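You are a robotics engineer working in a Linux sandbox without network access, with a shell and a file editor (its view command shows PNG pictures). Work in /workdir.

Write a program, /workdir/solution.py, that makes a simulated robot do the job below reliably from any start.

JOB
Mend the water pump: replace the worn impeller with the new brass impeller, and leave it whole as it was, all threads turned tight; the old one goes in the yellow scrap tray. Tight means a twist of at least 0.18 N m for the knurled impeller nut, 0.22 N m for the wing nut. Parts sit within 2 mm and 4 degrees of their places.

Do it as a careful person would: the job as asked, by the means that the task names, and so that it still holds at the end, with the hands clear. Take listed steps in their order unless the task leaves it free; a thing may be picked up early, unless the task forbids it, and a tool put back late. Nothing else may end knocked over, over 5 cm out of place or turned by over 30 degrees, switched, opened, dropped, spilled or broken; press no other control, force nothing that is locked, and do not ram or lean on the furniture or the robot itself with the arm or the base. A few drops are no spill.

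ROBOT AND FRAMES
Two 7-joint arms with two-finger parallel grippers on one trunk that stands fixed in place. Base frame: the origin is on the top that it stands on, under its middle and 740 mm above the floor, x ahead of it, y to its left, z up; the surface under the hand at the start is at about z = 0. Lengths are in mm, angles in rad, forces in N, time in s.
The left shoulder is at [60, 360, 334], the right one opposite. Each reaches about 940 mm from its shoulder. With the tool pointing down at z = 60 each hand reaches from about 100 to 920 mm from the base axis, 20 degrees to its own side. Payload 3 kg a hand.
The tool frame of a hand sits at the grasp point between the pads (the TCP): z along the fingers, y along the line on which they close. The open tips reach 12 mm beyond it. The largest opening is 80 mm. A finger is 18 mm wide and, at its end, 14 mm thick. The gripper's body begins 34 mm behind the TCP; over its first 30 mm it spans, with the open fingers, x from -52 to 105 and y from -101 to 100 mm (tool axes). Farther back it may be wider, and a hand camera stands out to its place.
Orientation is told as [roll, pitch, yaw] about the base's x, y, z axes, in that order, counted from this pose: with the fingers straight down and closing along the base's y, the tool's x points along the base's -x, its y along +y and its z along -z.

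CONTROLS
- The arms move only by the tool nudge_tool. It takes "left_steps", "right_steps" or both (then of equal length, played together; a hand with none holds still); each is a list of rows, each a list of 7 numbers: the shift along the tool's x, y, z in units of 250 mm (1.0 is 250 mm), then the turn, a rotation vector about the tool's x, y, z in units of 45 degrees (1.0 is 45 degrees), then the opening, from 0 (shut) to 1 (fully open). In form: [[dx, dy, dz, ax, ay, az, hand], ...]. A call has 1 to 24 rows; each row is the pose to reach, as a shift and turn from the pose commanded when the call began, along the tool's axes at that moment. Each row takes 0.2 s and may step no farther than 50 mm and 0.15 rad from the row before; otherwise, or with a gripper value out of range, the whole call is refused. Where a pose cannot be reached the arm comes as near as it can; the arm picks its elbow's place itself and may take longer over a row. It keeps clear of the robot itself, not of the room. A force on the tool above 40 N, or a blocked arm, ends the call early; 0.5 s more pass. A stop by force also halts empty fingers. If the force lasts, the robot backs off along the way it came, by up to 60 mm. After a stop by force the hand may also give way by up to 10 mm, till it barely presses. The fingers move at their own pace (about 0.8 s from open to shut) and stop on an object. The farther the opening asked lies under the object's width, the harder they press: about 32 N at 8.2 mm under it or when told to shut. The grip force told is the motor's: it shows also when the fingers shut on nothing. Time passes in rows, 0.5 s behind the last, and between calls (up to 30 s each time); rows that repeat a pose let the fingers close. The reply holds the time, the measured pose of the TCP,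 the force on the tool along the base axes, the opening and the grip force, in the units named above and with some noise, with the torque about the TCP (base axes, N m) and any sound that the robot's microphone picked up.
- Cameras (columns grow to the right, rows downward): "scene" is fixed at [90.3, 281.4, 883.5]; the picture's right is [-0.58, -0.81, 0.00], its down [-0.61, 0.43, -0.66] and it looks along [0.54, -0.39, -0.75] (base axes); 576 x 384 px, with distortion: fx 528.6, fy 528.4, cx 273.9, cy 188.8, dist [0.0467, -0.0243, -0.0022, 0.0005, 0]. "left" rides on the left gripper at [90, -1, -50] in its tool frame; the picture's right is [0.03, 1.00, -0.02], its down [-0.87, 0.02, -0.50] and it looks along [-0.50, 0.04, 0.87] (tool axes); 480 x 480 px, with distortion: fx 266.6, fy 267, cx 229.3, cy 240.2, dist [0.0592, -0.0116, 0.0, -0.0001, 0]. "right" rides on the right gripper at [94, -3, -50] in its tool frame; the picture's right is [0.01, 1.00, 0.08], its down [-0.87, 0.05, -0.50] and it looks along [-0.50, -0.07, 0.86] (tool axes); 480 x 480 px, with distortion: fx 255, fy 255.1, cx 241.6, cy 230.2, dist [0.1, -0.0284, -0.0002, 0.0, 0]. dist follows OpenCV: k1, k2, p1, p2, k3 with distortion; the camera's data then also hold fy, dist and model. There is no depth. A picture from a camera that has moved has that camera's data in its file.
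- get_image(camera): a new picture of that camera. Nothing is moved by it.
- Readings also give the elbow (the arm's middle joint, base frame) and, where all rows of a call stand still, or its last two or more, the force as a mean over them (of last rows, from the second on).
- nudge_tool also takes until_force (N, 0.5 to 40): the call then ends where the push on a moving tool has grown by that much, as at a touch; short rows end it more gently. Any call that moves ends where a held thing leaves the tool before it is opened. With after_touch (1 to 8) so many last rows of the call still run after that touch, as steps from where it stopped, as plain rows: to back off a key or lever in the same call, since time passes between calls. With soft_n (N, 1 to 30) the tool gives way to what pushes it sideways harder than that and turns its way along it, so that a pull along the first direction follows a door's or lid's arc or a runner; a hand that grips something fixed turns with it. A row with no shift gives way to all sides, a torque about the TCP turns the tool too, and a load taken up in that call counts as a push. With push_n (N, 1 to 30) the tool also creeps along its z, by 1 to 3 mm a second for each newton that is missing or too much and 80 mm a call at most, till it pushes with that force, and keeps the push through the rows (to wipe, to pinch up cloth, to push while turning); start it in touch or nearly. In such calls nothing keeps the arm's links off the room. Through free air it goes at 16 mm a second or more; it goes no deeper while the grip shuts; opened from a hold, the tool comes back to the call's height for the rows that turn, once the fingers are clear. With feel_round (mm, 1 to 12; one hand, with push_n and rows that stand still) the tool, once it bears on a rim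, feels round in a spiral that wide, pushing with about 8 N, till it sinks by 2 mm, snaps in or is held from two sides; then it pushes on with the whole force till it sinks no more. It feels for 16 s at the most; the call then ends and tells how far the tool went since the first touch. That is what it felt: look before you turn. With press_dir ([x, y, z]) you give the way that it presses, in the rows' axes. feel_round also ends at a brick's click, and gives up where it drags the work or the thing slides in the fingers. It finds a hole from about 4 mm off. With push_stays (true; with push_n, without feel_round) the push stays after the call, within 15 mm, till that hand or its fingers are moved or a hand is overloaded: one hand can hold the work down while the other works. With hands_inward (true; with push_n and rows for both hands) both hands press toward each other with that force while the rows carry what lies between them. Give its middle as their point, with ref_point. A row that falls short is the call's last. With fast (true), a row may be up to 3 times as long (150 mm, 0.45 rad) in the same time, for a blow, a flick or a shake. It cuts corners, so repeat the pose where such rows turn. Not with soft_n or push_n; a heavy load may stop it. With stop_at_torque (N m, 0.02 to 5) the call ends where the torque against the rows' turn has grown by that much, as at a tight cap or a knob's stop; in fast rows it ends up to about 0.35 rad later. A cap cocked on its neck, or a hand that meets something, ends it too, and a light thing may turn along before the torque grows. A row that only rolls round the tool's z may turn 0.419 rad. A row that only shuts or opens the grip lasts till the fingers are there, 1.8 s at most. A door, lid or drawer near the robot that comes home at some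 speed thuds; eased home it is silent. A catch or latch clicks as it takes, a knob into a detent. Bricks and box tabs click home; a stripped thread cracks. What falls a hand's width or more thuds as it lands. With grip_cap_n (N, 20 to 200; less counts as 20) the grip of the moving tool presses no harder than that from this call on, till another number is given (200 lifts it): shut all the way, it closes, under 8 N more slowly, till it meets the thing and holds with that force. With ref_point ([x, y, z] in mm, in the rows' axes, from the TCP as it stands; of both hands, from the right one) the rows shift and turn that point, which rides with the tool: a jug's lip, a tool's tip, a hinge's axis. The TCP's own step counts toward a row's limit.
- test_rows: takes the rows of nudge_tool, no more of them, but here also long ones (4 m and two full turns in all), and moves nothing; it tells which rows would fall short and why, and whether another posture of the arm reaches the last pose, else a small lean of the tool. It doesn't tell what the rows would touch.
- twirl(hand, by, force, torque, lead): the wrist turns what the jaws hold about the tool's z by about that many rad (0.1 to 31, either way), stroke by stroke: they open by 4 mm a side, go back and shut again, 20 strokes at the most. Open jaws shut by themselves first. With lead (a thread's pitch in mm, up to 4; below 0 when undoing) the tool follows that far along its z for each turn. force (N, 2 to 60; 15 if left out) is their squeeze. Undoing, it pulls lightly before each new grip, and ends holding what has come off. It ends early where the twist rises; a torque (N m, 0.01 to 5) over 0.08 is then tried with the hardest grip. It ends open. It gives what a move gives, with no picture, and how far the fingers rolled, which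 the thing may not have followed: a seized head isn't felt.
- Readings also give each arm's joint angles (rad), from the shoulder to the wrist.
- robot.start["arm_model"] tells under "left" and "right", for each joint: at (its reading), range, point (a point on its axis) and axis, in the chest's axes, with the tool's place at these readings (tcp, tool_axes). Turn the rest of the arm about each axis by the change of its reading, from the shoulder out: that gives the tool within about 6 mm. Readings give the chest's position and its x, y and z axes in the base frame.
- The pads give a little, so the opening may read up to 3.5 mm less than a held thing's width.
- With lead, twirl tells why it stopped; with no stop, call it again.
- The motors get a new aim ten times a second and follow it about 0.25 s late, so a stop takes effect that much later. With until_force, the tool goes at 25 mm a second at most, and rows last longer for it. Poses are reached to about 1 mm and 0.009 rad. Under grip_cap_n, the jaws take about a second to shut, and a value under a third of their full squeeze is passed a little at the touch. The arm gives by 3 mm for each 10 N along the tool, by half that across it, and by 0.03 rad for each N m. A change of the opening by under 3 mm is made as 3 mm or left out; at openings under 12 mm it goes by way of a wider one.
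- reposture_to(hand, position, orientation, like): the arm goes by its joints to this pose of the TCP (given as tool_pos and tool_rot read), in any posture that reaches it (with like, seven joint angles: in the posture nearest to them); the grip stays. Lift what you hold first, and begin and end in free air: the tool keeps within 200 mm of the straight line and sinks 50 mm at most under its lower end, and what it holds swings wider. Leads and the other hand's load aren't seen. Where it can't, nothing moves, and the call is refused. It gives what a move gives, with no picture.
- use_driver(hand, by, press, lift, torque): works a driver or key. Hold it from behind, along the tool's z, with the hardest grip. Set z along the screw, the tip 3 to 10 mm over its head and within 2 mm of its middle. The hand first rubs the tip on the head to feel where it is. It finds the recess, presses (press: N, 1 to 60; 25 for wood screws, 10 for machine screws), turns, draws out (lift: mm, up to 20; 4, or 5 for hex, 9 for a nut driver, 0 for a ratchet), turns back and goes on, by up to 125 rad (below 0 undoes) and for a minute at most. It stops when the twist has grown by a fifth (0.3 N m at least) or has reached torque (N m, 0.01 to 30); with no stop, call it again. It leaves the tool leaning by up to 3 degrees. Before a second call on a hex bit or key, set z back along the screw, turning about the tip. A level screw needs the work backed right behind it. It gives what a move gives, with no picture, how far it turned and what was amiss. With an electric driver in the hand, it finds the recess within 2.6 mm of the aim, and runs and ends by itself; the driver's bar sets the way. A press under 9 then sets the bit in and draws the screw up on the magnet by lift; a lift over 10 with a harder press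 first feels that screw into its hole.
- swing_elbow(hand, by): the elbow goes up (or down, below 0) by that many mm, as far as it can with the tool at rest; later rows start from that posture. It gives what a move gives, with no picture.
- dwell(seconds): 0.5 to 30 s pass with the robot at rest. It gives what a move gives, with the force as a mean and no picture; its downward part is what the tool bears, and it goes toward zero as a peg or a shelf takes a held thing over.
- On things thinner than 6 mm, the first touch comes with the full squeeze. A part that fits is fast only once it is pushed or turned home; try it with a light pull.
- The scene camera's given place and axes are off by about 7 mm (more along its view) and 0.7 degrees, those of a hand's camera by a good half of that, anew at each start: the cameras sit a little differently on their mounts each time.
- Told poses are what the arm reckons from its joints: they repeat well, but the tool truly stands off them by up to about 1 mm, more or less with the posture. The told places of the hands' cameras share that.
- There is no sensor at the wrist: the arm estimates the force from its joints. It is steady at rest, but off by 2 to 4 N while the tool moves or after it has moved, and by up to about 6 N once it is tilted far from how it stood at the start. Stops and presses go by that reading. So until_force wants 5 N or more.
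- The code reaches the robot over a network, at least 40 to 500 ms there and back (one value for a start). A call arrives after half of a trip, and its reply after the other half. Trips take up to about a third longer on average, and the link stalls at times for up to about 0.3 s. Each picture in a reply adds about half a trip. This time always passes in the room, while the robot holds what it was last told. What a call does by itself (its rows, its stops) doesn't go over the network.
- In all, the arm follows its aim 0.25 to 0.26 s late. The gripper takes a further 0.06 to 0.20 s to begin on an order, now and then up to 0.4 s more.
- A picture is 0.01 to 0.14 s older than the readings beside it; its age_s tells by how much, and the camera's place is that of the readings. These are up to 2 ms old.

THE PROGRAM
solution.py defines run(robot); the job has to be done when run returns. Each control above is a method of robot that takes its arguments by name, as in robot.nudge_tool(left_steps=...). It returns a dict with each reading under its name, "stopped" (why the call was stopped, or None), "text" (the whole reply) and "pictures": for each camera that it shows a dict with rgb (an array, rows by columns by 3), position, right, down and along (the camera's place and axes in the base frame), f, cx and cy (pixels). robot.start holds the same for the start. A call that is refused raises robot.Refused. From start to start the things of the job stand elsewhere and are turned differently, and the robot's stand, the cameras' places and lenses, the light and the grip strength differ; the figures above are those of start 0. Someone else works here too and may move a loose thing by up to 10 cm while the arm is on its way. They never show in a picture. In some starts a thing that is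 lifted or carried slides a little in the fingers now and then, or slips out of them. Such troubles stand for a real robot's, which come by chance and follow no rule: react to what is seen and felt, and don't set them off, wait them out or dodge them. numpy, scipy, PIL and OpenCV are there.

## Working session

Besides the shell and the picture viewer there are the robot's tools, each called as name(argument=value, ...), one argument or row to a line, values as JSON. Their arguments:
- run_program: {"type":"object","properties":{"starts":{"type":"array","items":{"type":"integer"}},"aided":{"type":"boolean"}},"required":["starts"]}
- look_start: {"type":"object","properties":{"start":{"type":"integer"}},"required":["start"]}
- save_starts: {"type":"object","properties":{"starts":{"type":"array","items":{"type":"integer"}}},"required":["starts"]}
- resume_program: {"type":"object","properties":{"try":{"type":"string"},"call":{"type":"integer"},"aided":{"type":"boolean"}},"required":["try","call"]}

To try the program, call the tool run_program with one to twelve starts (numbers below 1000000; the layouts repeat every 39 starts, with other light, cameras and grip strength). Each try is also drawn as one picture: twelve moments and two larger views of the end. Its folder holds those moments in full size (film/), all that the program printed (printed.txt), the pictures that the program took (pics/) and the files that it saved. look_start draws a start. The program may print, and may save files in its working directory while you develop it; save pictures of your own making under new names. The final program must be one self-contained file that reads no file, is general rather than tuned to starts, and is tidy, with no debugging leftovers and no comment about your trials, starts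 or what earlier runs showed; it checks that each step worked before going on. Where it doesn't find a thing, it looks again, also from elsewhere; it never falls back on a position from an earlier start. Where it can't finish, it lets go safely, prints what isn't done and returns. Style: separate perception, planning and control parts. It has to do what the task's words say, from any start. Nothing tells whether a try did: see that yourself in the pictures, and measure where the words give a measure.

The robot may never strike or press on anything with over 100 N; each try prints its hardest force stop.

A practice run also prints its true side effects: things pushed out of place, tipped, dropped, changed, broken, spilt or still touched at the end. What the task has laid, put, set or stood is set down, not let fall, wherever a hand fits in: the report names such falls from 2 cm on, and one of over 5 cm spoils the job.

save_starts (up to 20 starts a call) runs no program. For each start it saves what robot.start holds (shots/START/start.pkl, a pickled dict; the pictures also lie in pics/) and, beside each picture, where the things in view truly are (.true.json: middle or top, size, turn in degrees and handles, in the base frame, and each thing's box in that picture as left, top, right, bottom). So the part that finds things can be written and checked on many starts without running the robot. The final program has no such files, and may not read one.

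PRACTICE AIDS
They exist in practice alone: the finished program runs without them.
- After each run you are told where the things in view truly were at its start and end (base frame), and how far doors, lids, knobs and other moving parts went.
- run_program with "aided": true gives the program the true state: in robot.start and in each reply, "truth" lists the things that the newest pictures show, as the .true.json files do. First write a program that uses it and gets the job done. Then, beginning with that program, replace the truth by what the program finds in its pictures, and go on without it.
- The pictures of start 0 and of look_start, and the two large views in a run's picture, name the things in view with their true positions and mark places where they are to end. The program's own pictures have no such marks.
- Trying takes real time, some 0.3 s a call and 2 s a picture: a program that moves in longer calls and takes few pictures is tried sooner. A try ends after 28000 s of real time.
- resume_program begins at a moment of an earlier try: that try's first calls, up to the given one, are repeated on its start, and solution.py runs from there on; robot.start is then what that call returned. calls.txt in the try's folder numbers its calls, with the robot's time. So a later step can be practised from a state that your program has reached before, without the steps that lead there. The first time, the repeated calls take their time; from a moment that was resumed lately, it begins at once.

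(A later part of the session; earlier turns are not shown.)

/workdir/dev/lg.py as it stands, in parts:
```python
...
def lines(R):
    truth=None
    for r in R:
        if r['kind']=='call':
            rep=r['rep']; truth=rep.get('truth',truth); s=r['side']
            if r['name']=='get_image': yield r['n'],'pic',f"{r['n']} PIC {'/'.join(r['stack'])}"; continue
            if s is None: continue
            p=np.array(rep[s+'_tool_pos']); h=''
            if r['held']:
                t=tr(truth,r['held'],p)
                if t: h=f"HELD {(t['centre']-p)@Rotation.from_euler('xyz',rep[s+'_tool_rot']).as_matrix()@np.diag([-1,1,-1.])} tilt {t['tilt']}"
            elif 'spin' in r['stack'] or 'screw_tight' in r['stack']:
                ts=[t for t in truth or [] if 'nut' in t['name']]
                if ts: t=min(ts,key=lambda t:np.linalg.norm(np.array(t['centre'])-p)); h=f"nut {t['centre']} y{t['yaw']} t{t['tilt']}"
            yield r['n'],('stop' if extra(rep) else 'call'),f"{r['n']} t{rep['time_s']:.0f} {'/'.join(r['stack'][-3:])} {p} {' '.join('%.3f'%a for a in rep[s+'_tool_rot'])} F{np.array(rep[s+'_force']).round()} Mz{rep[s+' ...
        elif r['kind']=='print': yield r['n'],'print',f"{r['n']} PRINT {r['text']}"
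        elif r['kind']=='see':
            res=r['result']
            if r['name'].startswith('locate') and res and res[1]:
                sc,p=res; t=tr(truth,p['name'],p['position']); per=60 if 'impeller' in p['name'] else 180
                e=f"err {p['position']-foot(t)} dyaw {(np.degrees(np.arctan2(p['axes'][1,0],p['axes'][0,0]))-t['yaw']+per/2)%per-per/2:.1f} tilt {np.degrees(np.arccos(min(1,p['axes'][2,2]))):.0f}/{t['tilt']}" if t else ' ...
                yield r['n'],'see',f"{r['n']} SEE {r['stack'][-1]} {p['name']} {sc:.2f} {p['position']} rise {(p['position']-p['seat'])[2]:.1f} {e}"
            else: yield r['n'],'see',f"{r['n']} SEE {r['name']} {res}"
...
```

run_program(
  starts=[0,1,8,5],
  aided=true,
)

```text
start 0: the program ran to its end; ended at 963 s after 490 calls; force stops 0; side effects: the hand isn't clear of wp nut; picture: runs/018_start0/film.png
truly, at the start (base frame, mm): new brass impeller middle [545.0, 60.0, 13.0], turned 98.0 degrees; pump inlet cover middle [705.0, -5.0, 158.0], turned -170.0 degrees; knurled impeller nut middle [705.0, -5.0, 158.0], turned -170.0 degrees; wing nut middle [770.0, 6.0, 154.0], turned -170.0 degrees; wing nut middle [639.0, -17.0, 154.0], turned -170.0 degrees; pan top [431.0, -86.0, 4.0], turned -154.0 degrees; leaflet middle [700.0, -284.0, 142.0], turned -169.0 degrees; yellow scrap tray middle [431.0, -86.0, 15.0], turned -154.0 degrees
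truly, at the end (base frame, mm): new brass impeller middle [705.0, -5.0, 135.0], turned 78.0 degrees; pump inlet cover middle [345.0, 56.0, 23.0], turned -170.0 degrees; knurled impeller nut middle [705.0, -5.0, 158.0], turned -76.0 degrees; wing nut middle [305.0, -134.0, 9.0], turned -150.0 degrees; wing nut middle [345.0, -215.0, 9.0], turned 60.0 degrees; worn impeller middle [431.0, -88.0, 17.0], turned -165.0 degrees; leaflet middle [700.0, -284.0, 142.0], turned -169.0 degrees; yellow scrap tray middle [431.0, -86.0, 15.0], turned -154.0 degrees
305 trying again: the brass impeller does not go on
490 not done: the knurled nut does not come tight

start 1: the program ran to its end; ended at 909 s after 486 calls; force stops 0; side effects: the hand isn't clear of wp nut; picture: runs/018_start1/film.png
truly, at the start (base frame, mm): new brass impeller middle [357.0, -73.0, 5.0], turned -156.0 degrees; pump inlet cover middle [704.0, -174.0, 171.0], turned -178.0 degrees; knurled impeller nut middle [704.0, -174.0, 173.0], turned 148.0 degrees; wing nut middle [780.0, -171.0, 167.0], turned -65.0 degrees; wing nut middle [628.0, -177.0, 166.0], turned -178.0 degrees; pan top [432.0, -258.0, -6.0], turned 167.0 degrees; yellow scrap tray middle [432.0, -258.0, 6.0], turned 167.0 degrees; leaflet middle [704.0, -451.0, 114.0], turned -176.0 degrees
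truly, at the end (base frame, mm): new brass impeller middle [704.0, -174.0, 145.0], turned -176.0 degrees; pump inlet cover middle [524.0, -53.0, 16.0], turned -178.0 degrees; knurled impeller nut middle [704.0, -174.0, 170.0], turned -132.0 degrees; wing nut middle [384.0, -394.0, 1.0], turned -82.0 degrees; wing nut middle [564.0, -284.0, 1.0], turned -15.0 degrees; worn impeller middle [429.0, -276.0, 9.0], turned 165.0 degrees; pan top [432.0, -258.0, -6.0], turned 167.0 degrees; leaflet middle [704.0, -451.0, 114.0], turned -176.0 degrees; yellow scrap tray middle [432.0, -258.0, 6.0], turned 167.0 degrees
235 trying again: the knurled nut does not come away
486 not done: the knurled nut does not come tight

start 8: the program ran to its end; ended at 1048 s after 529 calls; force stops 0; side effects: the hand isn't clear of wp impeller; picture: runs/018_start8/film.png
truly, at the start (base frame, mm): new brass impeller middle [471.0, 48.0, 11.0], turned -100.0 degrees; pump inlet cover middle [739.0, -4.0, 169.0], turned -170.0 degrees; knurled impeller nut middle [739.0, -4.0, 170.0], turned -100.0 degrees; wing nut middle [811.0, 9.0, 166.0], turned 138.0 degrees; wing nut middle [667.0, -17.0, 167.0], turned 91.0 degrees; pan top [552.0, -94.0, 0.0], turned -176.0 degrees; yellow scrap tray middle [552.0, -94.0, 12.0], turned -176.0 degrees
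truly, at the end (base frame, mm): new brass impeller middle [739.0, -5.0, 144.0], turned -111.0 degrees; pump inlet cover middle [438.0, -265.0, 21.0], turned -169.0 degrees; knurled impeller nut middle [739.0, -4.0, 169.0], turned -141.0 degrees; wing nut middle [409.0, -34.0, 7.0], turned 180.0 degrees; wing nut middle [588.0, 105.0, 7.0], turned 91.0 degrees; worn impeller middle [550.0, -96.0, 15.0], turned -135.0 degrees; pan top [552.0, -94.0, 0.0], turned -176.0 degrees; yellow scrap tray middle [552.0, -94.0, 12.0], turned -176.0 degrees; leaflet middle [793.0, -279.0, 137.0], turned -171.0 degrees
81 trying again: the arm was stopped on its way
99 trying again: the arm was stopped on its way
128 trying again: the arm was stopped on its way
149 trying again: something lies under the first wing nut
156 trying again: the arm was stopped on its way
529 not done: the knurled nut does not come tight

start 5: the program ran to its end; ended at 840 s after 515 calls; force stops 0; side effects: the hand isn't clear of wp impeller; picture: runs/018_start5/film.png
truly, at the start (base frame, mm): new brass impeller middle [562.0, 323.0, 11.0], turned 83.0 degrees; pump inlet cover middle [757.0, 337.0, 172.0], turned -145.0 degrees; knurled impeller nut middle [757.0, 337.0, 172.0], turned -145.0 degrees; wing nut middle [818.0, 380.0, 169.0], turned 118.0 degrees; wing nut middle [696.0, 295.0, 168.0], turned -145.0 degrees; pan top [574.0, 99.0, 0.0], turned -127.0 degrees; yellow scrap tray middle [574.0, 99.0, 11.0], turned -127.0 degrees
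truly, at the end (base frame, mm): new brass impeller middle [757.0, 338.0, 147.0], turned 94.0 degrees; pump inlet cover middle [437.0, 207.0, 22.0], turned -145.0 degrees; knurled impeller nut middle [757.0, 337.0, 172.0], turned -150.0 degrees; wing nut middle [607.0, 417.0, 7.0], turned 105.0 degrees; wing nut middle [768.0, 518.0, 7.0], turned 150.0 degrees; worn impeller middle [575.0, 96.0, 14.0], turned -180.0 degrees; pan top [574.0, 99.0, 0.0], turned -127.0 degrees; leaflet middle [924.0, 170.0, 120.0], turned -154.0 degrees; yellow scrap tray middle [574.0, 99.0, 11.0], turned -127.0 degrees
515 not done: the knurled nut does not come tight
```

```bash
cd /workdir; python3 dev/lg.py 018_start0 see,print | cut -c1-170 | sed -n '5,200p'; python3 dev/lg.py 018_start0 296 420 | grep -v spin/grip | cut -c1-200 | grep -v PIC | sed 's/install\///;s/screw_tight/st/' | awk 'NR<24 || NR>50'
```

```text
25 SEE survey brass impeller 0.67 [544.9  60.9  -0.2] rise -121.5 err [-0.1  0.9 -0.2] dyaw 0.5 tilt 0/0
29 SEE locate_on_seat first wing nut 0.46 [638.6 -15.9 144. ] rise -0.0 err [-0.4  1.1  0. ] dyaw 0.3 tilt 0/0
76 SEE locate_on_seat first wing nut 0.58 [638.2 -15.8 152.2] rise 8.2 err [-0.8  0.2  0.2] dyaw 0.1 tilt 0/0
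99 SEE locate_on_seat second wing nut 0.40 [770.    7.1 143.7] rise -0.4 err [ 0.   1.1 -0.3] dyaw -0.2 tilt 0/0
148 SEE locate_on_seat second wing nut 0.53 [770.1   7.1 152.1] rise 8.0 err [-0.9  1.1  0.1] dyaw -0.0 tilt 0/0
171 SEE locate_on_seat cover 0.58 [704.3  -4.4 134.5] rise -0.1 err [-0.7  0.6 -0.5] dyaw -0.2 tilt 0/0
194 SEE locate_on_seat knurled nut 0.75 [704.5  -4.5 149.4] rise 2.1 err [-0.5  0.5  1.4] dyaw -0.0 tilt 0/0
244 SEE locate_on_seat knurled nut 0.75 [704.4  -4.3 157. ] rise 9.6 err [-0.6  0.7  1. ] dyaw -36.0 tilt 0/0
274 SEE find_tray {'position': array([430.2, -87.8,  -0.4]), 'yaw': np.float64(0.4459830809576928), 'side': np.float64(154.9374370750305)}
287 SEE locate_on_bench brass impeller 0.74 [545.1  60.6  -0.4] rise -121.8 err [ 0.1  0.6 -0.4] dyaw -0.9 tilt 0/0
305 PRINT trying again: the brass impeller does not go on
323 SEE locate_on_seat brass impeller 0.67 [704.3  -4.9 121.2] rise -0.1 err [-0.7  0.1 -0.8] dyaw -0.7 tilt 0/0
326 SEE locate_on_bench knurled nut 0.56 [ 585.1 -114.1   -0.4] rise -147.8 err [ 0.1  0.9 -0.4] dyaw -36.2 tilt 0/0
349 SEE locate_on_seat knurled nut 0.62 [704.1  -4.5 157.1] rise 9.8 err [-0.9  0.5  1.1] dyaw -37.2 tilt 0/0
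370 SEE locate_on_seat knurled nut 0.57 [704.1  -4.3 156.9] rise 9.6 err [-0.9  0.7  0.9] dyaw 49.8 tilt 0/0
395 SEE locate_on_seat knurled nut 0.66 [704.4  -4.6 155.9] rise 8.5 err [-0.6  0.4  0.9] dyaw -57.2 tilt 0/0
438 SEE locate_on_seat knurled nut 0.57 [704.6  -4.6 149.7] rise 2.4 err [-0.4  0.4  1.7] dyaw -89.2 tilt 0/0
459 SEE locate_on_seat knurled nut 0.53 [704.3  -4.5 149.6] rise 2.2 err [-0.7  0.5  1.6] dyaw -89.2 tilt 0/0
480 SEE locate_on_seat knurled nut 0.56 [704.4  -4.6 149.6] rise 2.2 err [-0.6  0.4  1.6] dyaw -89.2 tilt 0/0
490 PRINT not done: the knurled nut does not come tight
296 t639 carry/travel [544.4  60.  220.8] 0.002 0.000 1.700 F[-2.  2. -3.] Mz0.02 w23.3 g32 HELD [ 0.1 -0.6 13.8] tilt 0 
297 t641 carry/travel/swing_to [704.   -4.1 220.7] 0.000 0.000 1.227 F[-3. -0. -3.] Mz-0.06 w23.1 g32 HELD [ 0.8 -0.3 15.7] tilt 0 
298 t643 carry/travel [704.   -4.2 201.2] 0.002 0.002 1.227 F[-2. -1. -3.] Mz0.32 w23.1 g32 HELD [ 0.7 -0.3 15.2] tilt 0 
300 t644 carry/settle [704.4  -4.1 198. ] 0.002 0.000 1.227 F[-1. -0. -3.] Mz0.3 w23.1 g32 HELD [ 0.6 -0.9 15. ] tilt 0 
301 t645 carry/settle [704.5  -4.1 193.1] 0.002 0.000 1.227 F[-1. -0. -3.] Mz0.22 w23.1 g32 HELD [ 0.7 -0.8 15.1] tilt 0 
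302 t646 carry/settle [704.4  -4.  189.7] 0.002 0.000 1.227 F[-1.  0. -2.] Mz0.24 w23.1 g32 HELD [ 0.7 -0.9 14.7] tilt 0 
303 t652 lower [704.4  -4.1 154.2] 0.002 0.000 1.227 F[-2.  0. -1.] Mz0.21 w23.1 g32 HELD [ 0.6 -0.9 15.2] tilt 2 
304 t654 lower [704.1  -4.3 150.3] 0.002 0.000 1.227 F[-2.  1. -0.] Mz0.18 w23.1 g32 HELD [ 0.7 -0.2 15.3] tilt 1 stopped in row 6 (right hand): TOUCH
305 t658 feel_in [703.8  -4.7 150.2] -0.009 -0.009 1.218 F[-0.  2. -2.] Mz0.16 w23.1 g32 HELD [ 0.3 -0.2 15.2] tilt 0 the right tool went since the first touch: [-0.6, -0.3, 0.0] | stopped in 
305 PRINT trying again: the brass impeller does not go on
306 t659 recover/grip [703.9  -4.8 150.3] -0.009 -0.009 1.218 F[-0.  2. -2.] Mz0.16 w23.1 g32 HELD [ 0.3 -0.  15.3] tilt 0 
307 t661 recover [703.7  -5.  220.4] -0.009 -0.009 1.218 F[-2.  2. -3.] Mz0.01 w23.1 g32 HELD [ 1.  -0.5 15.4] tilt 0 
308 t662 carry/travel [704.4  -4.2 220.4] 0.004 -0.004 1.227 F[-2.  1. -3.] Mz0.07 w23.1 g32 HELD [ 0.6 -0.9 14.4] tilt 0 
309 t663 carry/travel [704.1  -4.1 201.1] 0.004 -0.002 1.227 F[-2.  1. -2.] Mz0.19 w23.1 g32 HELD [ 0.6 -1.2 15.1] tilt 0 
311 t664 carry/settle [704.4  -3.9 197.5] 0.002 -0.004 1.227 F[-1.  1. -2.] Mz0.21 w23.1 g32 HELD [ 0.9 -1.  15.5] tilt 0 
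312 t666 carry/settle [704.5  -3.9 193.6] 0.002 -0.004 1.227 F[-1.  0. -1.] Mz0.26 w23.1 g32 HELD [ 0.9 -0.9 15.6] tilt 0 
313 t666 carry/settle [704.8  -4.3 189. ] -0.004 0.009 1.227 F[-1. -0. -1.] Mz0.23 w23.1 g32 HELD [ 0.5 -0.4 15. ] tilt 1 
314 t672 lower [704.4  -4.5 153.6] -0.004 0.009 1.227 F[ 0.  1. -2.] Mz0.28 w23.1 g32 HELD [ 0.1 -0.7 14.6] tilt 1 
315 t674 lower [704.5  -4.3 150. ] -0.004 0.009 1.227 F[ 0.  2. -1.] Mz0.24 w23.1 g32 HELD [ 0.4 -0.6 15. ] tilt 1 stopped in row 7 (right hand): TOUCH
316 t680 feel_in [704.   -4.3 149.6] -0.002 -0.002 1.218 F[-1.  2. -2.] Mz0.29 w23.1 g32 HELD [ 0.7 -0.2 14.6] tilt 0 the right tool went since the first touch: [-0.5, -0.1, -0.4] | stopped in
317 t681 release/grip [704.2  -4.3 149.8] -0.002 -0.002 1.218 F[-1.  2.  0.] Mz0.26 w34.0 g0 HELD [ 0.4 -1.  14.8] tilt 0 
318 t682 release [704.1  -4.5 169.5] -0.002 -0.002 1.216 F[-1.  2. -0.] Mz0.13 w34.0 g0  
319 t683 see_on_pump/look/travel [704.9  -4.7 220.4] -0.002 -0.002 1.216 F[-2.  1.  1.] Mz0.3 w34.0 g0  
350 t735 st/spin/travel [703.9  -4.  220.7] 0.004 0.005 -2.739 F[-2.  1. -1.] Mz0.01 w33.4 g0 nut [705.0, -5.0, 166.0] y-128.0 t0 
351 t736 st/spin/travel [703.9  -4.8 194.2] 0.003 0.005 -2.742 F[-3.  4. -1.] Mz0.31 w33.4 g0 nut [705.0, -5.0, 166.0] y-128.0 t0 
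352 t738 st/spin/settle [704.1  -4.7 179.6] 0.003 0.005 -2.742 F[-3.  3. -0.] Mz0.23 w33.4 g0 nut [705.0, -5.0, 166.0] y-128.0 t0 
353 t739 st/spin/settle [704.2  -4.5 177.1] -0.004 0.002 -2.741 F[-3.  2. -1.] Mz0.14 w33.4 g0 nut [705.0, -5.0, 166.0] y-128.0 t0 
354 t740 st/spin/settle [704.3  -4.4 171.9] 0.002 -0.007 -2.742 F[-3.  3. -0.] Mz0.01 w33.4 g0 nut [705.0, -5.0, 166.0] y-128.0 t0 
356 t742 st/spin [704.3  -4.6 171.6] 0.002 -0.004 2.873 F[-2. -1. -0.] Mz0.38 w21.2 g32 nut [705.0, -5.0, 166.0] y-171.0 t0 stopped in row 3 (right hand): the torque grew by the amoun
357 t743 st/grip [704.3  -4.6 171.6] 0.002 -0.004 2.873 F[-2. -1. -0.] Mz0.37 w21.2 g32 nut [705.0, -5.0, 166.0] y-171.0 t0 
358 t745 st [704.3  -4.6 171.6] 0.000 -0.004 2.720 F[-2. -1. -1.] Mz0.18 w21.2 g32 nut [705.0, -5.0, 165.0] y180.0 t0 
359 t746 st/unload_twist/grip [704.3  -4.6 171.5] 0.000 -0.004 2.720 F[-2. -1. -1.] Mz0.19 w32.3 g0 nut [705.0, -5.0, 165.0] y180.0 t0 
360 t747 st/grip [704.3  -4.6 171.5] 0.000 -0.004 2.720 F[-2. -0. -1.] Mz0.2 w21.2 g32 nut [705.0, -5.0, 165.0] y179.0 t0 
361 t749 st [704.3  -4.5 171.4] 0.002 -0.004 2.468 F[-1.  1.  1.] Mz0.16 w21.2 g32 nut [705.0, -5.0, 165.0] y165.0 t0 
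362 t750 st/unload_twist/grip [704.3  -4.5 171.4] 0.002 -0.004 2.468 F[-1.  1.  1.] Mz0.16 w32.3 g0 nut [705.0, -5.0, 165.0] y165.0 t0 
363 t751 st/grip [704.3  -4.6 171.4] 0.002 -0.004 2.468 F[-1.  1.  1.] Mz0.17 w21.2 g32 nut [705.0, -5.0, 165.0] y165.0 t0 
364 t754 st [704.4  -4.6 171.4] 0.002 -0.004 2.121 F[-2.  2.  0.] Mz0.16 w21.2 g32 nut [705.0, -5.0, 165.0] y145.0 t0 
365 t755 st/unload_twist/grip [704.5  -4.6 171.4] 0.002 -0.004 2.121 F[-2.  2.  0.] Mz0.14 w32.3 g0 nut [705.0, -5.0, 165.0] y145.0 t0 
366 t756 see_on_pump/look/travel [703.6  -4.6 220.9] 0.002 -0.004 2.121 F[-2.  0. -0.] Mz0.1 w32.3 g0 nut [705.0, -5.0, 165.0] y145.0 t0 
367 t758 see_on_pump/look/travel [704.   -4.6 220.5] 0.002 -0.001 2.589 F[-2.  0.  0.] Mz0.14 w32.3 g0 nut [705.0, -5.0, 165.0] y145.0 t0 
369 t760 see_on_pump/look/travel [703.8  -3.7 220.8] 0.003 0.002 -0.019 F[-0.  2. -1.] Mz0.25 w32.3 g0 nut [705.0, -5.0, 165.0] y145.0 t0 
370 SEE locate_on_seat knurled nut 0.57 [704.1  -4.3 156.9] rise 9.6 err [-0.9  0.7  0.9] dyaw 49.8 tilt 0/0
371 t763 st/spin/travel [703.6  -4.4 220.4] -0.004 -0.005 -2.737 F[-1.  1. -0.] Mz0.11 w32.3 g0 nut [705.0, -5.0, 165.0] y145.0 t0 
372 t765 st/spin/travel [704.1  -4.  194.2] 0.000 -0.003 -2.745 F[-2.  1. -0.] Mz0.12 w32.3 g0 nut [705.0, -5.0, 165.0] y145.0 t0 
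373 t766 st/spin/settle [704.   -4.1 179.7] 0.000 -0.003 -2.745 F[-2.  2. -1.] Mz0.24 w32.3 g0 nut [705.0, -5.0, 165.0] y145.0 t0 
374 t768 st/spin/settle [704.2  -4.  175.9] 0.000 -0.003 -2.745 F[-1.  1. -1.] Mz0.19 w32.3 g0 nut [705.0, -5.0, 165.0] y145.0 t0 
375 t769 st/spin/settle [704.3  -4.6 172.3] -0.006 0.003 -2.746 F[-0.  2. -0.] Mz0.21 w32.3 g0 nut [705.0, -5.0, 165.0] y145.0 t0 
377 t773 st/spin [704.4  -4.5 171.3] 0.003 -0.002 -0.957 F[-1.  2. -0.] Mz0.32 w22.1 g32 nut [705.0, -5.0, 165.0] y-114.0 t0 
379 t777 st/spin [704.4  -4.6 171.2] -0.003 0.002 -2.735 F[-1. -0.  0.] Mz0.13 w31.9 g0 nut [705.0, -5.0, 165.0] y-114.0 t0 
381 t782 st/spin [704.3  -4.6 170.8] -0.001 -0.003 1.253 F[-1.  3. -1.] Mz0.09 w22.7 g32 nut [705.0, -5.0, 164.0] y115.0 t0 stopped in row 8 (right hand): the torque grew by the amoun
382 t782 st/grip [704.3  -4.6 170.8] -0.001 -0.003 1.253 F[-1.  2. -1.] Mz0.08 w22.7 g32 nut [705.0, -5.0, 164.0] y115.0 t0 
383 t784 st [704.3  -4.6 170.8] -0.001 -0.002 1.103 F[-1.  1. -1.] Mz0.06 w22.7 g32 nut [705.0, -5.0, 164.0] y106.0 t0 
384 t785 st/unload_twist/grip [704.3  -4.5 170.6] -0.001 -0.002 1.103 F[-1.  1. -1.] Mz0.05 w32.8 g0 nut [705.0, -5.0, 164.0] y106.0 t0 
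385 t786 st/grip [704.3  -4.5 170.6] -0.001 -0.002 1.103 F[-1.  1. -1.] Mz0.05 w22.7 g32 nut [705.0, -5.0, 164.0] y106.0 t0 
386 t788 st [704.3  -4.5 170.5] -0.002 -0.002 0.850 F[-2.  4.  0.] Mz0.11 w22.7 g32 nut [705.0, -5.0, 164.0] y92.0 t0 
387 t789 st/unload_twist/grip [704.3  -4.6 170.4] -0.002 -0.002 0.850 F[-1.  3.  0.] Mz0.11 w32.8 g0 nut [705.0, -5.0, 164.0] y92.0 t0 
388 t790 st/grip [704.3  -4.5 170.5] -0.002 -0.002 0.850 F[-1.  3.  0.] Mz0.11 w22.7 g32 nut [705.0, -5.0, 164.0] y92.0 t0 
389 t792 st [704.3  -4.5 170.4] -0.002 -0.002 0.503 F[-1.  1. -0.] Mz0.16 w22.7 g32 nut [705.0, -5.0, 164.0] y72.0 t0 
390 t794 st/unload_twist/grip [704.3  -4.5 170.3] -0.002 -0.002 0.503 F[-1.  0. -0.] Mz0.16 w32.8 g0 nut [705.0, -5.0, 164.0] y72.0 t0 
391 t795 see_on_pump/look/travel [703.8  -4.6 220.5] -0.002 -0.002 0.501 F[-1. -0. -1.] Mz0.06 w32.8 g0 nut [705.0, -5.0, 164.0] y72.0 t0 
392 t796 see_on_pump/look/travel [704.4  -4.6 220.9] 0.000 -0.004 -0.018 F[-1.  1. -2.] Mz0.23 w32.8 g0 nut [705.0, -5.0, 164.0] y72.0 t0 
394 t799 see_on_pump/look/travel [704.5  -4.4 220.4] -0.002 0.002 2.590 F[-1.  1. -1.] Mz0.19 w32.8 g0 nut [705.0, -5.0, 164.0] y72.0 t0 
395 SEE locate_on_seat knurled nut 0.66 [704.4  -4.6 155.9] rise 8.5 err [-0.6  0.4  0.9] dyaw -57.2 tilt 0/0
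396 t801 st/spin/travel [704.5  -4.5 220.8] 0.000 0.005 -2.739 F[-2.  1. -0.] Mz0.12 w32.8 g0 nut [705.0, -5.0, 164.0] y72.0 t0 
397 t803 st/spin/travel [704.   -4.1 193.1] 0.000 0.005 -2.745 F[-2.  2.  0.] Mz0.16 w32.8 g0 nut [705.0, -5.0, 164.0] y72.0 t0 
398 t804 st/spin/settle [704.5  -4.7 178.2] 0.000 0.003 -2.745 F[-2.  1.  0.] Mz0.07 w32.8 g0 nut [705.0, -5.0, 164.0] y72.0 t0 
399 t805 st/spin/settle [703.7  -4.2 175.3] 0.000 0.003 -2.745 F[-2.  1. -0.] Mz0.21 w32.8 g0 nut [705.0, -5.0, 164.0] y72.0 t0 
400 t806 st/spin/settle [704.1  -4.  171.5] 0.005 -0.003 -2.745 F[-2.  0. -1.] Mz0.27 w32.8 g0 nut [705.0, -5.0, 164.0] y72.0 t0 
402 t811 st/spin [704.4  -4.3 170.6] -0.002 0.003 -0.958 F[-1.  1.  1.] Mz0.08 w22.7 g32 nut [705.0, -5.0, 163.0] y175.0 t0 
404 t815 st/spin [704.3  -4.  170.1] 0.005 0.000 -2.733 F[-0.  1.  0.] Mz-0.02 w32.5 g0 nut [705.0, -5.0, 163.0] y175.0 t0 
406 t821 st/spin [704.4  -4.2 169. ] 0.000 0.004 -0.962 F[-1.  0.  1.] Mz0.16 w21.2 g32 nut [705.0, -5.0, 162.0] y-78.0 t0 
408 t825 st/spin [704.5  -4.2 169.1] 0.006 -0.002 -2.738 F[-2.  1. -2.] Mz0.08 w32.3 g0 nut [705.0, -5.0, 162.0] y-78.0 t0 
410 t830 st/spin [704.3  -4.2 168.3] -0.002 0.000 -0.965 F[-1.  1.  0.] Mz0.05 w22.3 g32 nut [705.0, -5.0, 161.0] y23.0 t0 
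412 t835 st/spin [704.3  -4.1 168.4] 0.005 -0.003 -2.733 F[ 0.  2. -0.] Mz0.24 w32.1 g0 nut [705.0, -5.0, 161.0] y23.0 t0 
414 t839 st/spin [704.3  -4.5 167.5] -0.002 0.002 -0.960 F[-2. -0. -1.] Mz0.02 w22.7 g32 nut [705.0, -5.0, 161.0] y126.0 t0 
416 t844 st/spin [704.3  -4.3 167.7] 0.002 -0.004 -2.737 F[-2.  2. -0.] Mz0.12 w32.8 g0 nut [705.0, -5.0, 161.0] y126.0 t0 
418 t849 st/spin [704.3  -4.3 166.6] -0.002 0.004 -0.960 F[-3.  1. -0.] Mz0.19 w21.2 g32 nut [705.0, -5.0, 160.0] y-123.0 t0 
420 t854 st/spin [704.3  -4.3 167. ] 0.000 -0.007 -2.740 F[-1.  2. -1.] Mz0.12 w32.3 g0 nut [705.0, -5.0, 160.0] y-123.0 t0 
```

```bash
cd /workdir; python3 dev/lg.py 018_start0 421 460 | cut -c1-170 | grep -v 'PIC\|travel\|settle' | sed 's/install\///;s/screw_tight/st/'; for s in 1 5 8; do echo $s;  python3 dev/lg.py 018_start$s 300 600 | grep -B1 'unload\|SEE' | grep -v 'PIC\|^--' | sed 's/install\///;s/screw_tight/st/' | awk '{ if ($2=="SEE") print; else {for(i=1;i<=NF;i++) if ($i ~ /^Mz|^y|^g[1-9]/) printf "%s ",$i; if ($3 ~ /unload/) print "|"} }' | tr '\n' ' ' | sed 's/ [0-9]* SEE/\nSEE/g' | cut -c1-260; done;  python3 dev/lg.py 018_start8 76 160 | grep 'PRINT\|TOUCH\|SEE\|stopped' | cut -c1-220
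```

```text
421 t855 st/spin/grip [704.4  -4.4 167.1] 0.000 -0.007 -2.744 F[-1.  1. -1.] Mz0.13 w22.3 g33 nut [705.0, -5.0, 160.0] y-123.0 t0 
422 t860 st/spin [704.4  -4.4 166.3] 0.000 0.000 -0.956 F[-1.  1.  0.] Mz0.0 w22.1 g32 nut [705.0, -5.0, 159.0] y-22.0 t0 
423 t861 st/spin/grip [704.3  -4.4 166.2] -0.001 0.000 -0.958 F[-1.  1.  0.] Mz-0.02 w32.1 g0 nut [705.0, -5.0, 159.0] y-22.0 t0 
424 t864 st/spin [704.1  -4.2 166.2] -0.003 -0.004 -2.740 F[ 0.  1. -3.] Mz0.13 w32.1 g0 nut [705.0, -5.0, 159.0] y-22.0 t0 
425 t866 st/spin/grip [704.2  -4.3 166. ] -0.003 -0.004 -2.742 F[ 0.  0. -2.] Mz0.08 w22.7 g32 nut [705.0, -5.0, 159.0] y-22.0 t0 
426 t870 st/spin [704.4  -4.4 165.1] 0.000 -0.002 -0.960 F[-2.  2. -1.] Mz0.22 w22.7 g32 nut [705.0, -5.0, 158.0] y80.0 t0 
427 t871 st/spin/grip [704.4  -4.4 165.1] 0.000 -0.001 -0.958 F[-2.  2. -1.] Mz0.23 w32.8 g0 nut [705.0, -5.0, 158.0] y80.0 t0 
428 t874 st/spin [704.2  -4.  165.3] 0.005 -0.005 -2.738 F[-1.  0. -2.] Mz0.12 w32.8 g0 nut [705.0, -5.0, 158.0] y80.0 t0 
429 t876 st/spin/grip [704.5  -4.5 165.4] 0.005 -0.005 -2.745 F[-0. -2. -2.] Mz0.06 w22.1 g32 nut [705.0, -5.0, 158.0] y81.0 t0 
430 t880 st/spin [704.4  -4.5 164.9] 0.003 -0.002 0.656 F[-2.  3. -0.] Mz0.02 w21.4 g32 nut [705.0, -5.0, 158.0] y-76.0 t0 stopped in row 10 (right hand)
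431 t881 st/grip [704.4  -4.5 164.9] 0.003 -0.002 0.654 F[-2.  2. -0.] Mz0.02 w21.2 g32 nut [705.0, -5.0, 158.0] y-76.0 t0 
432 t882 st [704.6  -4.4 164.9] 0.002 -0.002 0.519 F[-1.  2. -2.] Mz0.36 w21.8 g32 nut [705.0, -5.0, 158.0] y-76.0 t0 
433 t884 st/unload_twist/grip [704.6  -4.4 164.9] 0.002 -0.002 0.508 F[-1.  2. -2.] Mz0.07 w31.7 g0 nut [705.0, -5.0, 158.0] y-76.0 t0 
438 SEE locate_on_seat knurled nut 0.57 [704.6  -4.6 149.7] rise 2.4 err [-0.4  0.4  1.7] dyaw -89.2 tilt 0/0
444 t898 st/spin/grip [704.3  -4.8 164.6] -0.007 0.003 -2.745 F[0. 1. 0.] Mz0.03 w22.5 g32 nut [705.0, -5.0, 158.0] y-76.0 t0 
445 t899 st/spin [704.2  -4.7 164.3] 0.000 0.002 2.840 F[-3.  1.  2.] Mz0.31 w22.1 g31 nut [705.0, -5.0, 158.0] y-76.0 t0 stopped in row 4 (right hand): 
446 t900 st/grip [704.2  -4.6 164.3] 0.000 0.000 2.840 F[-2.  1.  0.] Mz0.48 w22.1 g32 nut [705.0, -5.0, 158.0] y-76.0 t0 
447 t901 st [703.8  -4.4 164.3] 0.000 -0.002 2.689 F[-2.  1.  0.] Mz0.48 w22.7 g32 nut [705.0, -5.0, 158.0] y-76.0 t0 
448 t903 st/unload_twist/grip [703.8  -4.4 164.3] 0.000 -0.002 2.679 F[-2.  2.  0.] Mz0.26 w32.5 g0 nut [705.0, -5.0, 158.0] y-76.0 t0 
449 t904 st/grip [703.8  -4.4 164.3] 0.000 -0.002 2.681 F[-1.  2.  0.] Mz0.28 w22.7 g32 nut [705.0, -5.0, 158.0] y-76.0 t0 
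450 t906 st [703.9  -4.2 164.3] 0.000 -0.002 2.431 F[-0.  0.  1.] Mz0.1 w22.3 g32 nut [705.0, -5.0, 158.0] y-76.0 t0 
451 t907 st/unload_twist/grip [703.9  -4.2 164.3] 0.000 -0.002 2.429 F[-1. -0.  1.] Mz0.15 w32.3 g0 nut [705.0, -5.0, 158.0] y-76.0 t0 
452 t908 st/grip [703.9  -4.2 164.3] 0.000 -0.002 2.429 F[0. 0. 1.] Mz0.16 w22.3 g32 nut [705.0, -5.0, 158.0] y-76.0 t0 
453 t910 st [704.   -3.9 164.3] -0.002 -0.003 2.096 F[ 1.  4. -1.] Mz0.35 w21.8 g32 nut [705.0, -5.0, 158.0] y-76.0 t0 
454 t912 st/unload_twist/grip [704.1  -4.  164.3] 0.000 -0.005 2.096 F[-1.  1. -1.] Mz0.08 w31.7 g0 nut [705.0, -5.0, 158.0] y-76.0 t0 
459 SEE locate_on_seat knurled nut 0.53 [704.3  -4.5 149.6] rise 2.2 err [-0.7  0.5  1.6] dyaw -89.2 tilt 0/0
1
302 SEE locate_on_bench brass impeller 0.76 [356.6 -72.9 -10. ] rise -139.1 err [-0.4  0.1 -0. ] dyaw -2.0 tilt 0/0
SEE locate_on_seat brass impeller 0.71 [ 703.7 -174.   129. ] rise -0.0 err [-0.3 -0.  -1. ] dyaw -1.0 tilt 0/0
SEE locate_on_bench knurled nut 0.63 [ 323.5 -162.4  -10.1] rise -168.8 err [-0.5  0.6 -0.1] dyaw 65.9 tilt 0/0
SEE locate_on_seat knurled nut 0.60 [ 703.9 -173.7  170.5] rise 11.8 err [-0.1  0.3  1.5] dyaw 51.1 tilt 0/0 Mz0.18 g42 y-129.0 Mz-0.08 y-129.0 |
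SEE locate_on_seat knurled nut 0.63 [ 704.1 -173.5  160.8] rise 2.1 err [0.1 0.5 0.8] dyaw -50.9 tilt 0/0 Mz-0.13 g42 y-119.0 Mz-0.09 y-119.0 | Mz0.55 g42 y-130.0 Mz-0.06 y-130.0 |
SEE locate_on_seat knurled nut 0.60 [ 703.8 -173.6  160.8] rise 2.1 err [-0.2  0.4  0.8] dyaw -49.9 tilt 0/0 Mz0.2 g42 y-132.0 Mz-0.13 y-132.0 |
SEE locate_on_seat knurled nut 0.58 [ 703.9 -173.8  161. ] rise 2.3 err [-0.1  0.2  1. ] dyaw -47.9 tilt 0/0 Mz0.11 g42 y-132.0 Mz-0.22 y-132.0 |
SEE locate_on_seat knurled nut 0.60 [ 703.8 -173.6  161.1] rise 2.3 err [-0.2  0.4  1.1] dyaw -47.9 tilt 0/0 Mz0.17 g42 y-132.0 Mz-0.03 y-132.0 | Mz-0.08 g42 y-132.0 Mz0.01 y-132.0 | Mz0.32 g42 y-132.0 Mz-0.09 y-132.0 |
SEE locate_on_seat knurled nut 0.60 [ 704.  -173.6  160.8] rise 2.1 err [-0.   0.4  0.8] dyaw -47.9 tilt 0/0 Mz0.33 g42 y-132.0 Mz-0.03 y-132.0 | 
5
322 SEE locate_on_seat brass impeller 0.67 [756.9 337.3 130.9] rise 0.1 err [-0.1 -0.7 -1.1] dyaw -1.2 tilt 0/0
SEE locate_on_bench knurled nut 0.05 [678.8  15.2  -5.2] rise -165.0 err [66.8 48.2 -1.2] dyaw -43.6 tilt 0/0
SEE locate_on_bench knurled nut 0.66 [611.9 -33.6  -5.2] rise -165.0 err [-0.1 -0.6 -1.2] dyaw -43.6 tilt 0/0
SEE locate_on_bench knurled nut 0.55 [612.5 -34.4  -5.2] rise -165.0 err [ 0.5 -1.4 -1.2] dyaw -43.6 tilt 0/0
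SEE locate_on_seat knurled nut 0.69 [756.9 337.3 170.2] rise 10.4 err [-0.1  0.3  1.2] dyaw -52.0 tilt 0/0 Mz-0.04 g35 y-130.0 Mz-0.04 y-130.0 | Mz0.05 g35 y-144.0 Mz0.03 y-144.0 | Mz0.0 g35 y-164.0 Mz0.01 y-164.0 |
SEE locate_on_seat knurled nut 0.70 [756.9 337.2 169.9] rise 10.0 err [-0.1  0.2  0.9] dyaw 44.0 tilt 0/0 Mz-0.07 g35 y6.0 Mz-0.09 y6.0 | Mz-0.22 g34 y-8.0 Mz-0.21 y-8.0 | Mz-0.22 g35 y-28.0 Mz-0.2 y-28.0 |
SEE locate_on_seat knurled nut 0.71 [756.8 337.1 167.6] rise 7.8 err [-0.2  0.1  0.6] dyaw 88.0 tilt 0/0 Mz0.01 g35 y-142.0 Mz-0.01 y-142.0 | Mz-0.04 g35 y-156.0 Mz-0.04 y-156.0 | Mz-0.25 g35 y-176.0 Mz-0.26 y-176.0 |
SEE locate_on_seat knurled nut 0.73 [756.8 337.2 166. ] rise 6.1 err [-0.2  0.2  1. ] dyaw 56.0 tilt 0/0 Mz0.39 g35 y-150.0 Mz-0.12 y-150.0 |
SEE locate_on_seat knurled nut 0.62 [756.9 337.2 162.5] rise 2.7 err [-0.1  0.2  1.5] dyaw 30.0 tilt 0/0 Mz0.06 g35 y-150.0 Mz-0.05 y-150.0 | Mz-0.14 g34 y-150.0 Mz0.0 y-150.0 | Mz0.18 g35 y-150.0 Mz0.05 y-150.0 |
SEE locate_on_seat knurled nut 0.62 [756.9 337.4 162.1] rise 2.3 err [-0.1  0.4  1.1] dyaw 30.0 tilt 0/0 Mz0.11 g35 y-150.0 Mz-0.02 y-150.0 | Mz-0.15 g35 y-150.0 Mz-0.15 y-150.0 | Mz0.34 g35 y-150.0 Mz-0.12 y-150.0 | 
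8
307 SEE locate_on_seat knurled nut 0.80 [738.   -4.3 166.3] rise 9.7 err [-1.  -0.3  0.3] dyaw 23.3 tilt 0/0
SEE find_tray {'position': array([549.2, -95.7,  -5.3]), 'yaw': np.float64(0.07161745744079873), 'side': np.float64(154.85858668197704)}
SEE locate_on_bench brass impeller 0.70 [469.7  48.7  -5.2] rise -133.3 err [-1.3  0.7 -1.2] dyaw 1.1 tilt 0/0
SEE locate_on_seat brass impeller 0.64 [737.6  -4.3 129.9] rise 1.7 err [-1.4  0.7 -0.1] dyaw 3.3 tilt 0/0
SEE locate_on_bench knurled nut 0.63 [ 418.8 -104.5   -5.2] rise -161.8 err [-0.2  0.5 -1.2] dyaw 23.1 tilt 0/0
SEE locate_on_seat knurled nut 0.72 [738.3  -4.2 166.2] rise 9.6 err [-0.7 -0.2  0.2] dyaw 22.8 tilt 0/0 Mz0.73 g33 y-140.0 Mz0.29 y-140.0 |
SEE locate_on_seat knurled nut 0.60 [738.3  -4.1 159. ] rise 2.4 err [-0.7 -0.1  1. ] dyaw -25.2 tilt 0/0 Mz0.42 g33 y-140.0 Mz0.21 y-140.0 | Mz0.32 g33 y-140.0 Mz0.27 y-140.0 | Mz0.75 g33 y-140.0 Mz0.22 y-140.0 |
SEE locate_on_seat knurled nut 0.64 [738.4  -4.2 159.1] rise 2.6 err [-0.6 -0.2  1.1] dyaw -25.2 tilt 0/0 Mz0.41 g34 y-140.0 Mz0.15 y-140.0 |
SEE locate_on_seat knurled nut 0.62 [738.3  -4.3 159. ] rise 2.4 err [-0.7 -0.3  1. ] dyaw -25.2 tilt 0/0 Mz0.48 g33 y-140.0 Mz0.28 y-140.0 | Mz0.16 g33 y-140.0 Mz0.22 y-140.0 | Mz0.48 g33 y-140.0 Mz0.15 y-140.0 |
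SEE locate_on_seat knurled nut 0.63 [738.2  -4.2 159.2] rise 2.6 err [-0.8 -0.2  1.2] dyaw -25.2 tilt 0/0 Mz0.58 g33 y-141.0 Mz0.2 y-141.0 |
SEE locate_on_seat knurled nut 0.65 [738.3  -4.2 159. ] rise 2.4 err [-0.7 -0.2  1. ] dyaw -24.2 tilt 0/0 Mz0.44 g32 y-141.0 Mz0.15 y-141.0 | 
81 t186 set_down/carry/travel [587.6 106.2  49.7] 0.005 0.004 -1.571 F[-1.  1.  2.] Mz0.14 w0.0 g23 HELD [-2.4 10.2 42.7] tilt 0 stopped in row 10 (left hand): the held thing left the tool
81 PRINT trying again: the arm was stopped on its way
87 SEE locate_on_bench first wing nut 0.37 [595.2 104.3  -5.3] rise -158.2 err [-2.8  0.3 -1.3] dyaw 7.1 tilt 0/0
99 t234 set_down/carry/travel [588.3 105.9  35.5] -0.002 -0.002 -1.569 F[-0.  1.  1.] Mz0.15 w0.0 g26 HELD [-20.8  -3.3  28.5] tilt 0 stopped in row 11 (left hand): the held thing left the tool
99 PRINT trying again: the arm was stopped on its way
105 SEE locate_on_bench first wing nut 0.22 [595.6  92.9  -5.2] rise -158.2 err [10.6  7.9 -1.2] dyaw -17.1 tilt 0/0
113 SEE locate_on_bench first wing nut 0.45 [583.4  85.   -5.4] rise -158.4 err [-1.6 -0.  -1.4] dyaw 1.0 tilt 0/0
117 SEE locate_on_bench first wing nut 0.50 [583.8  84.4  -5.2] rise -158.2 err [-1.2 -0.6 -1.2] dyaw 0.1 tilt 0/0
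128 t303 carry/travel/swing_to [585.7  91.9 233.4] 0.004 -0.003 -2.314 F[-0.  0.  0.] Mz0.13 w0.0 g23 HELD [ -2.    2.  226.4] tilt 0 heard: thud | stopped (left hand): the held thing left the tool
128 PRINT trying again: the arm was stopped on its way
133 SEE locate_on_bench first wing nut 0.37 [584.1  88.6  -5.3] rise -158.2 err [-1.9  0.6 -1.3] dyaw -0.1 tilt 0/0
149 t345 set_down/lower [588.  106.3  15.5] 0.002 0.009 -1.564 F[-0.  1.  1.] Mz0.18 w16.2 g33 HELD [-0.4 -0.   8.5] tilt 0 stopped in row 3 (left hand): TOUCH
149 PRINT trying again: something lies under the first wing nut
151 t350 recover [588.8 107.4 234.4] 0.002 0.009 -1.564 F[-1.  2. -1.] Mz0.17 w0.0 g26 HELD [ -3.5   0.7 227.4] tilt 0 heard: thud | stopped in row 15 (left hand): the held thing left the tool
156 t364 set_down/carry/settle [589.2 105.8  24.2] 0.007 0.007 -1.573 F[-2.  0.  2.] Mz0.14 w0.0 g26 HELD [ 0.1  1.7 17.2] tilt 0 stopped in row 2 (left hand): TOUCH
156 PRINT trying again: the arm was stopped on its way
```

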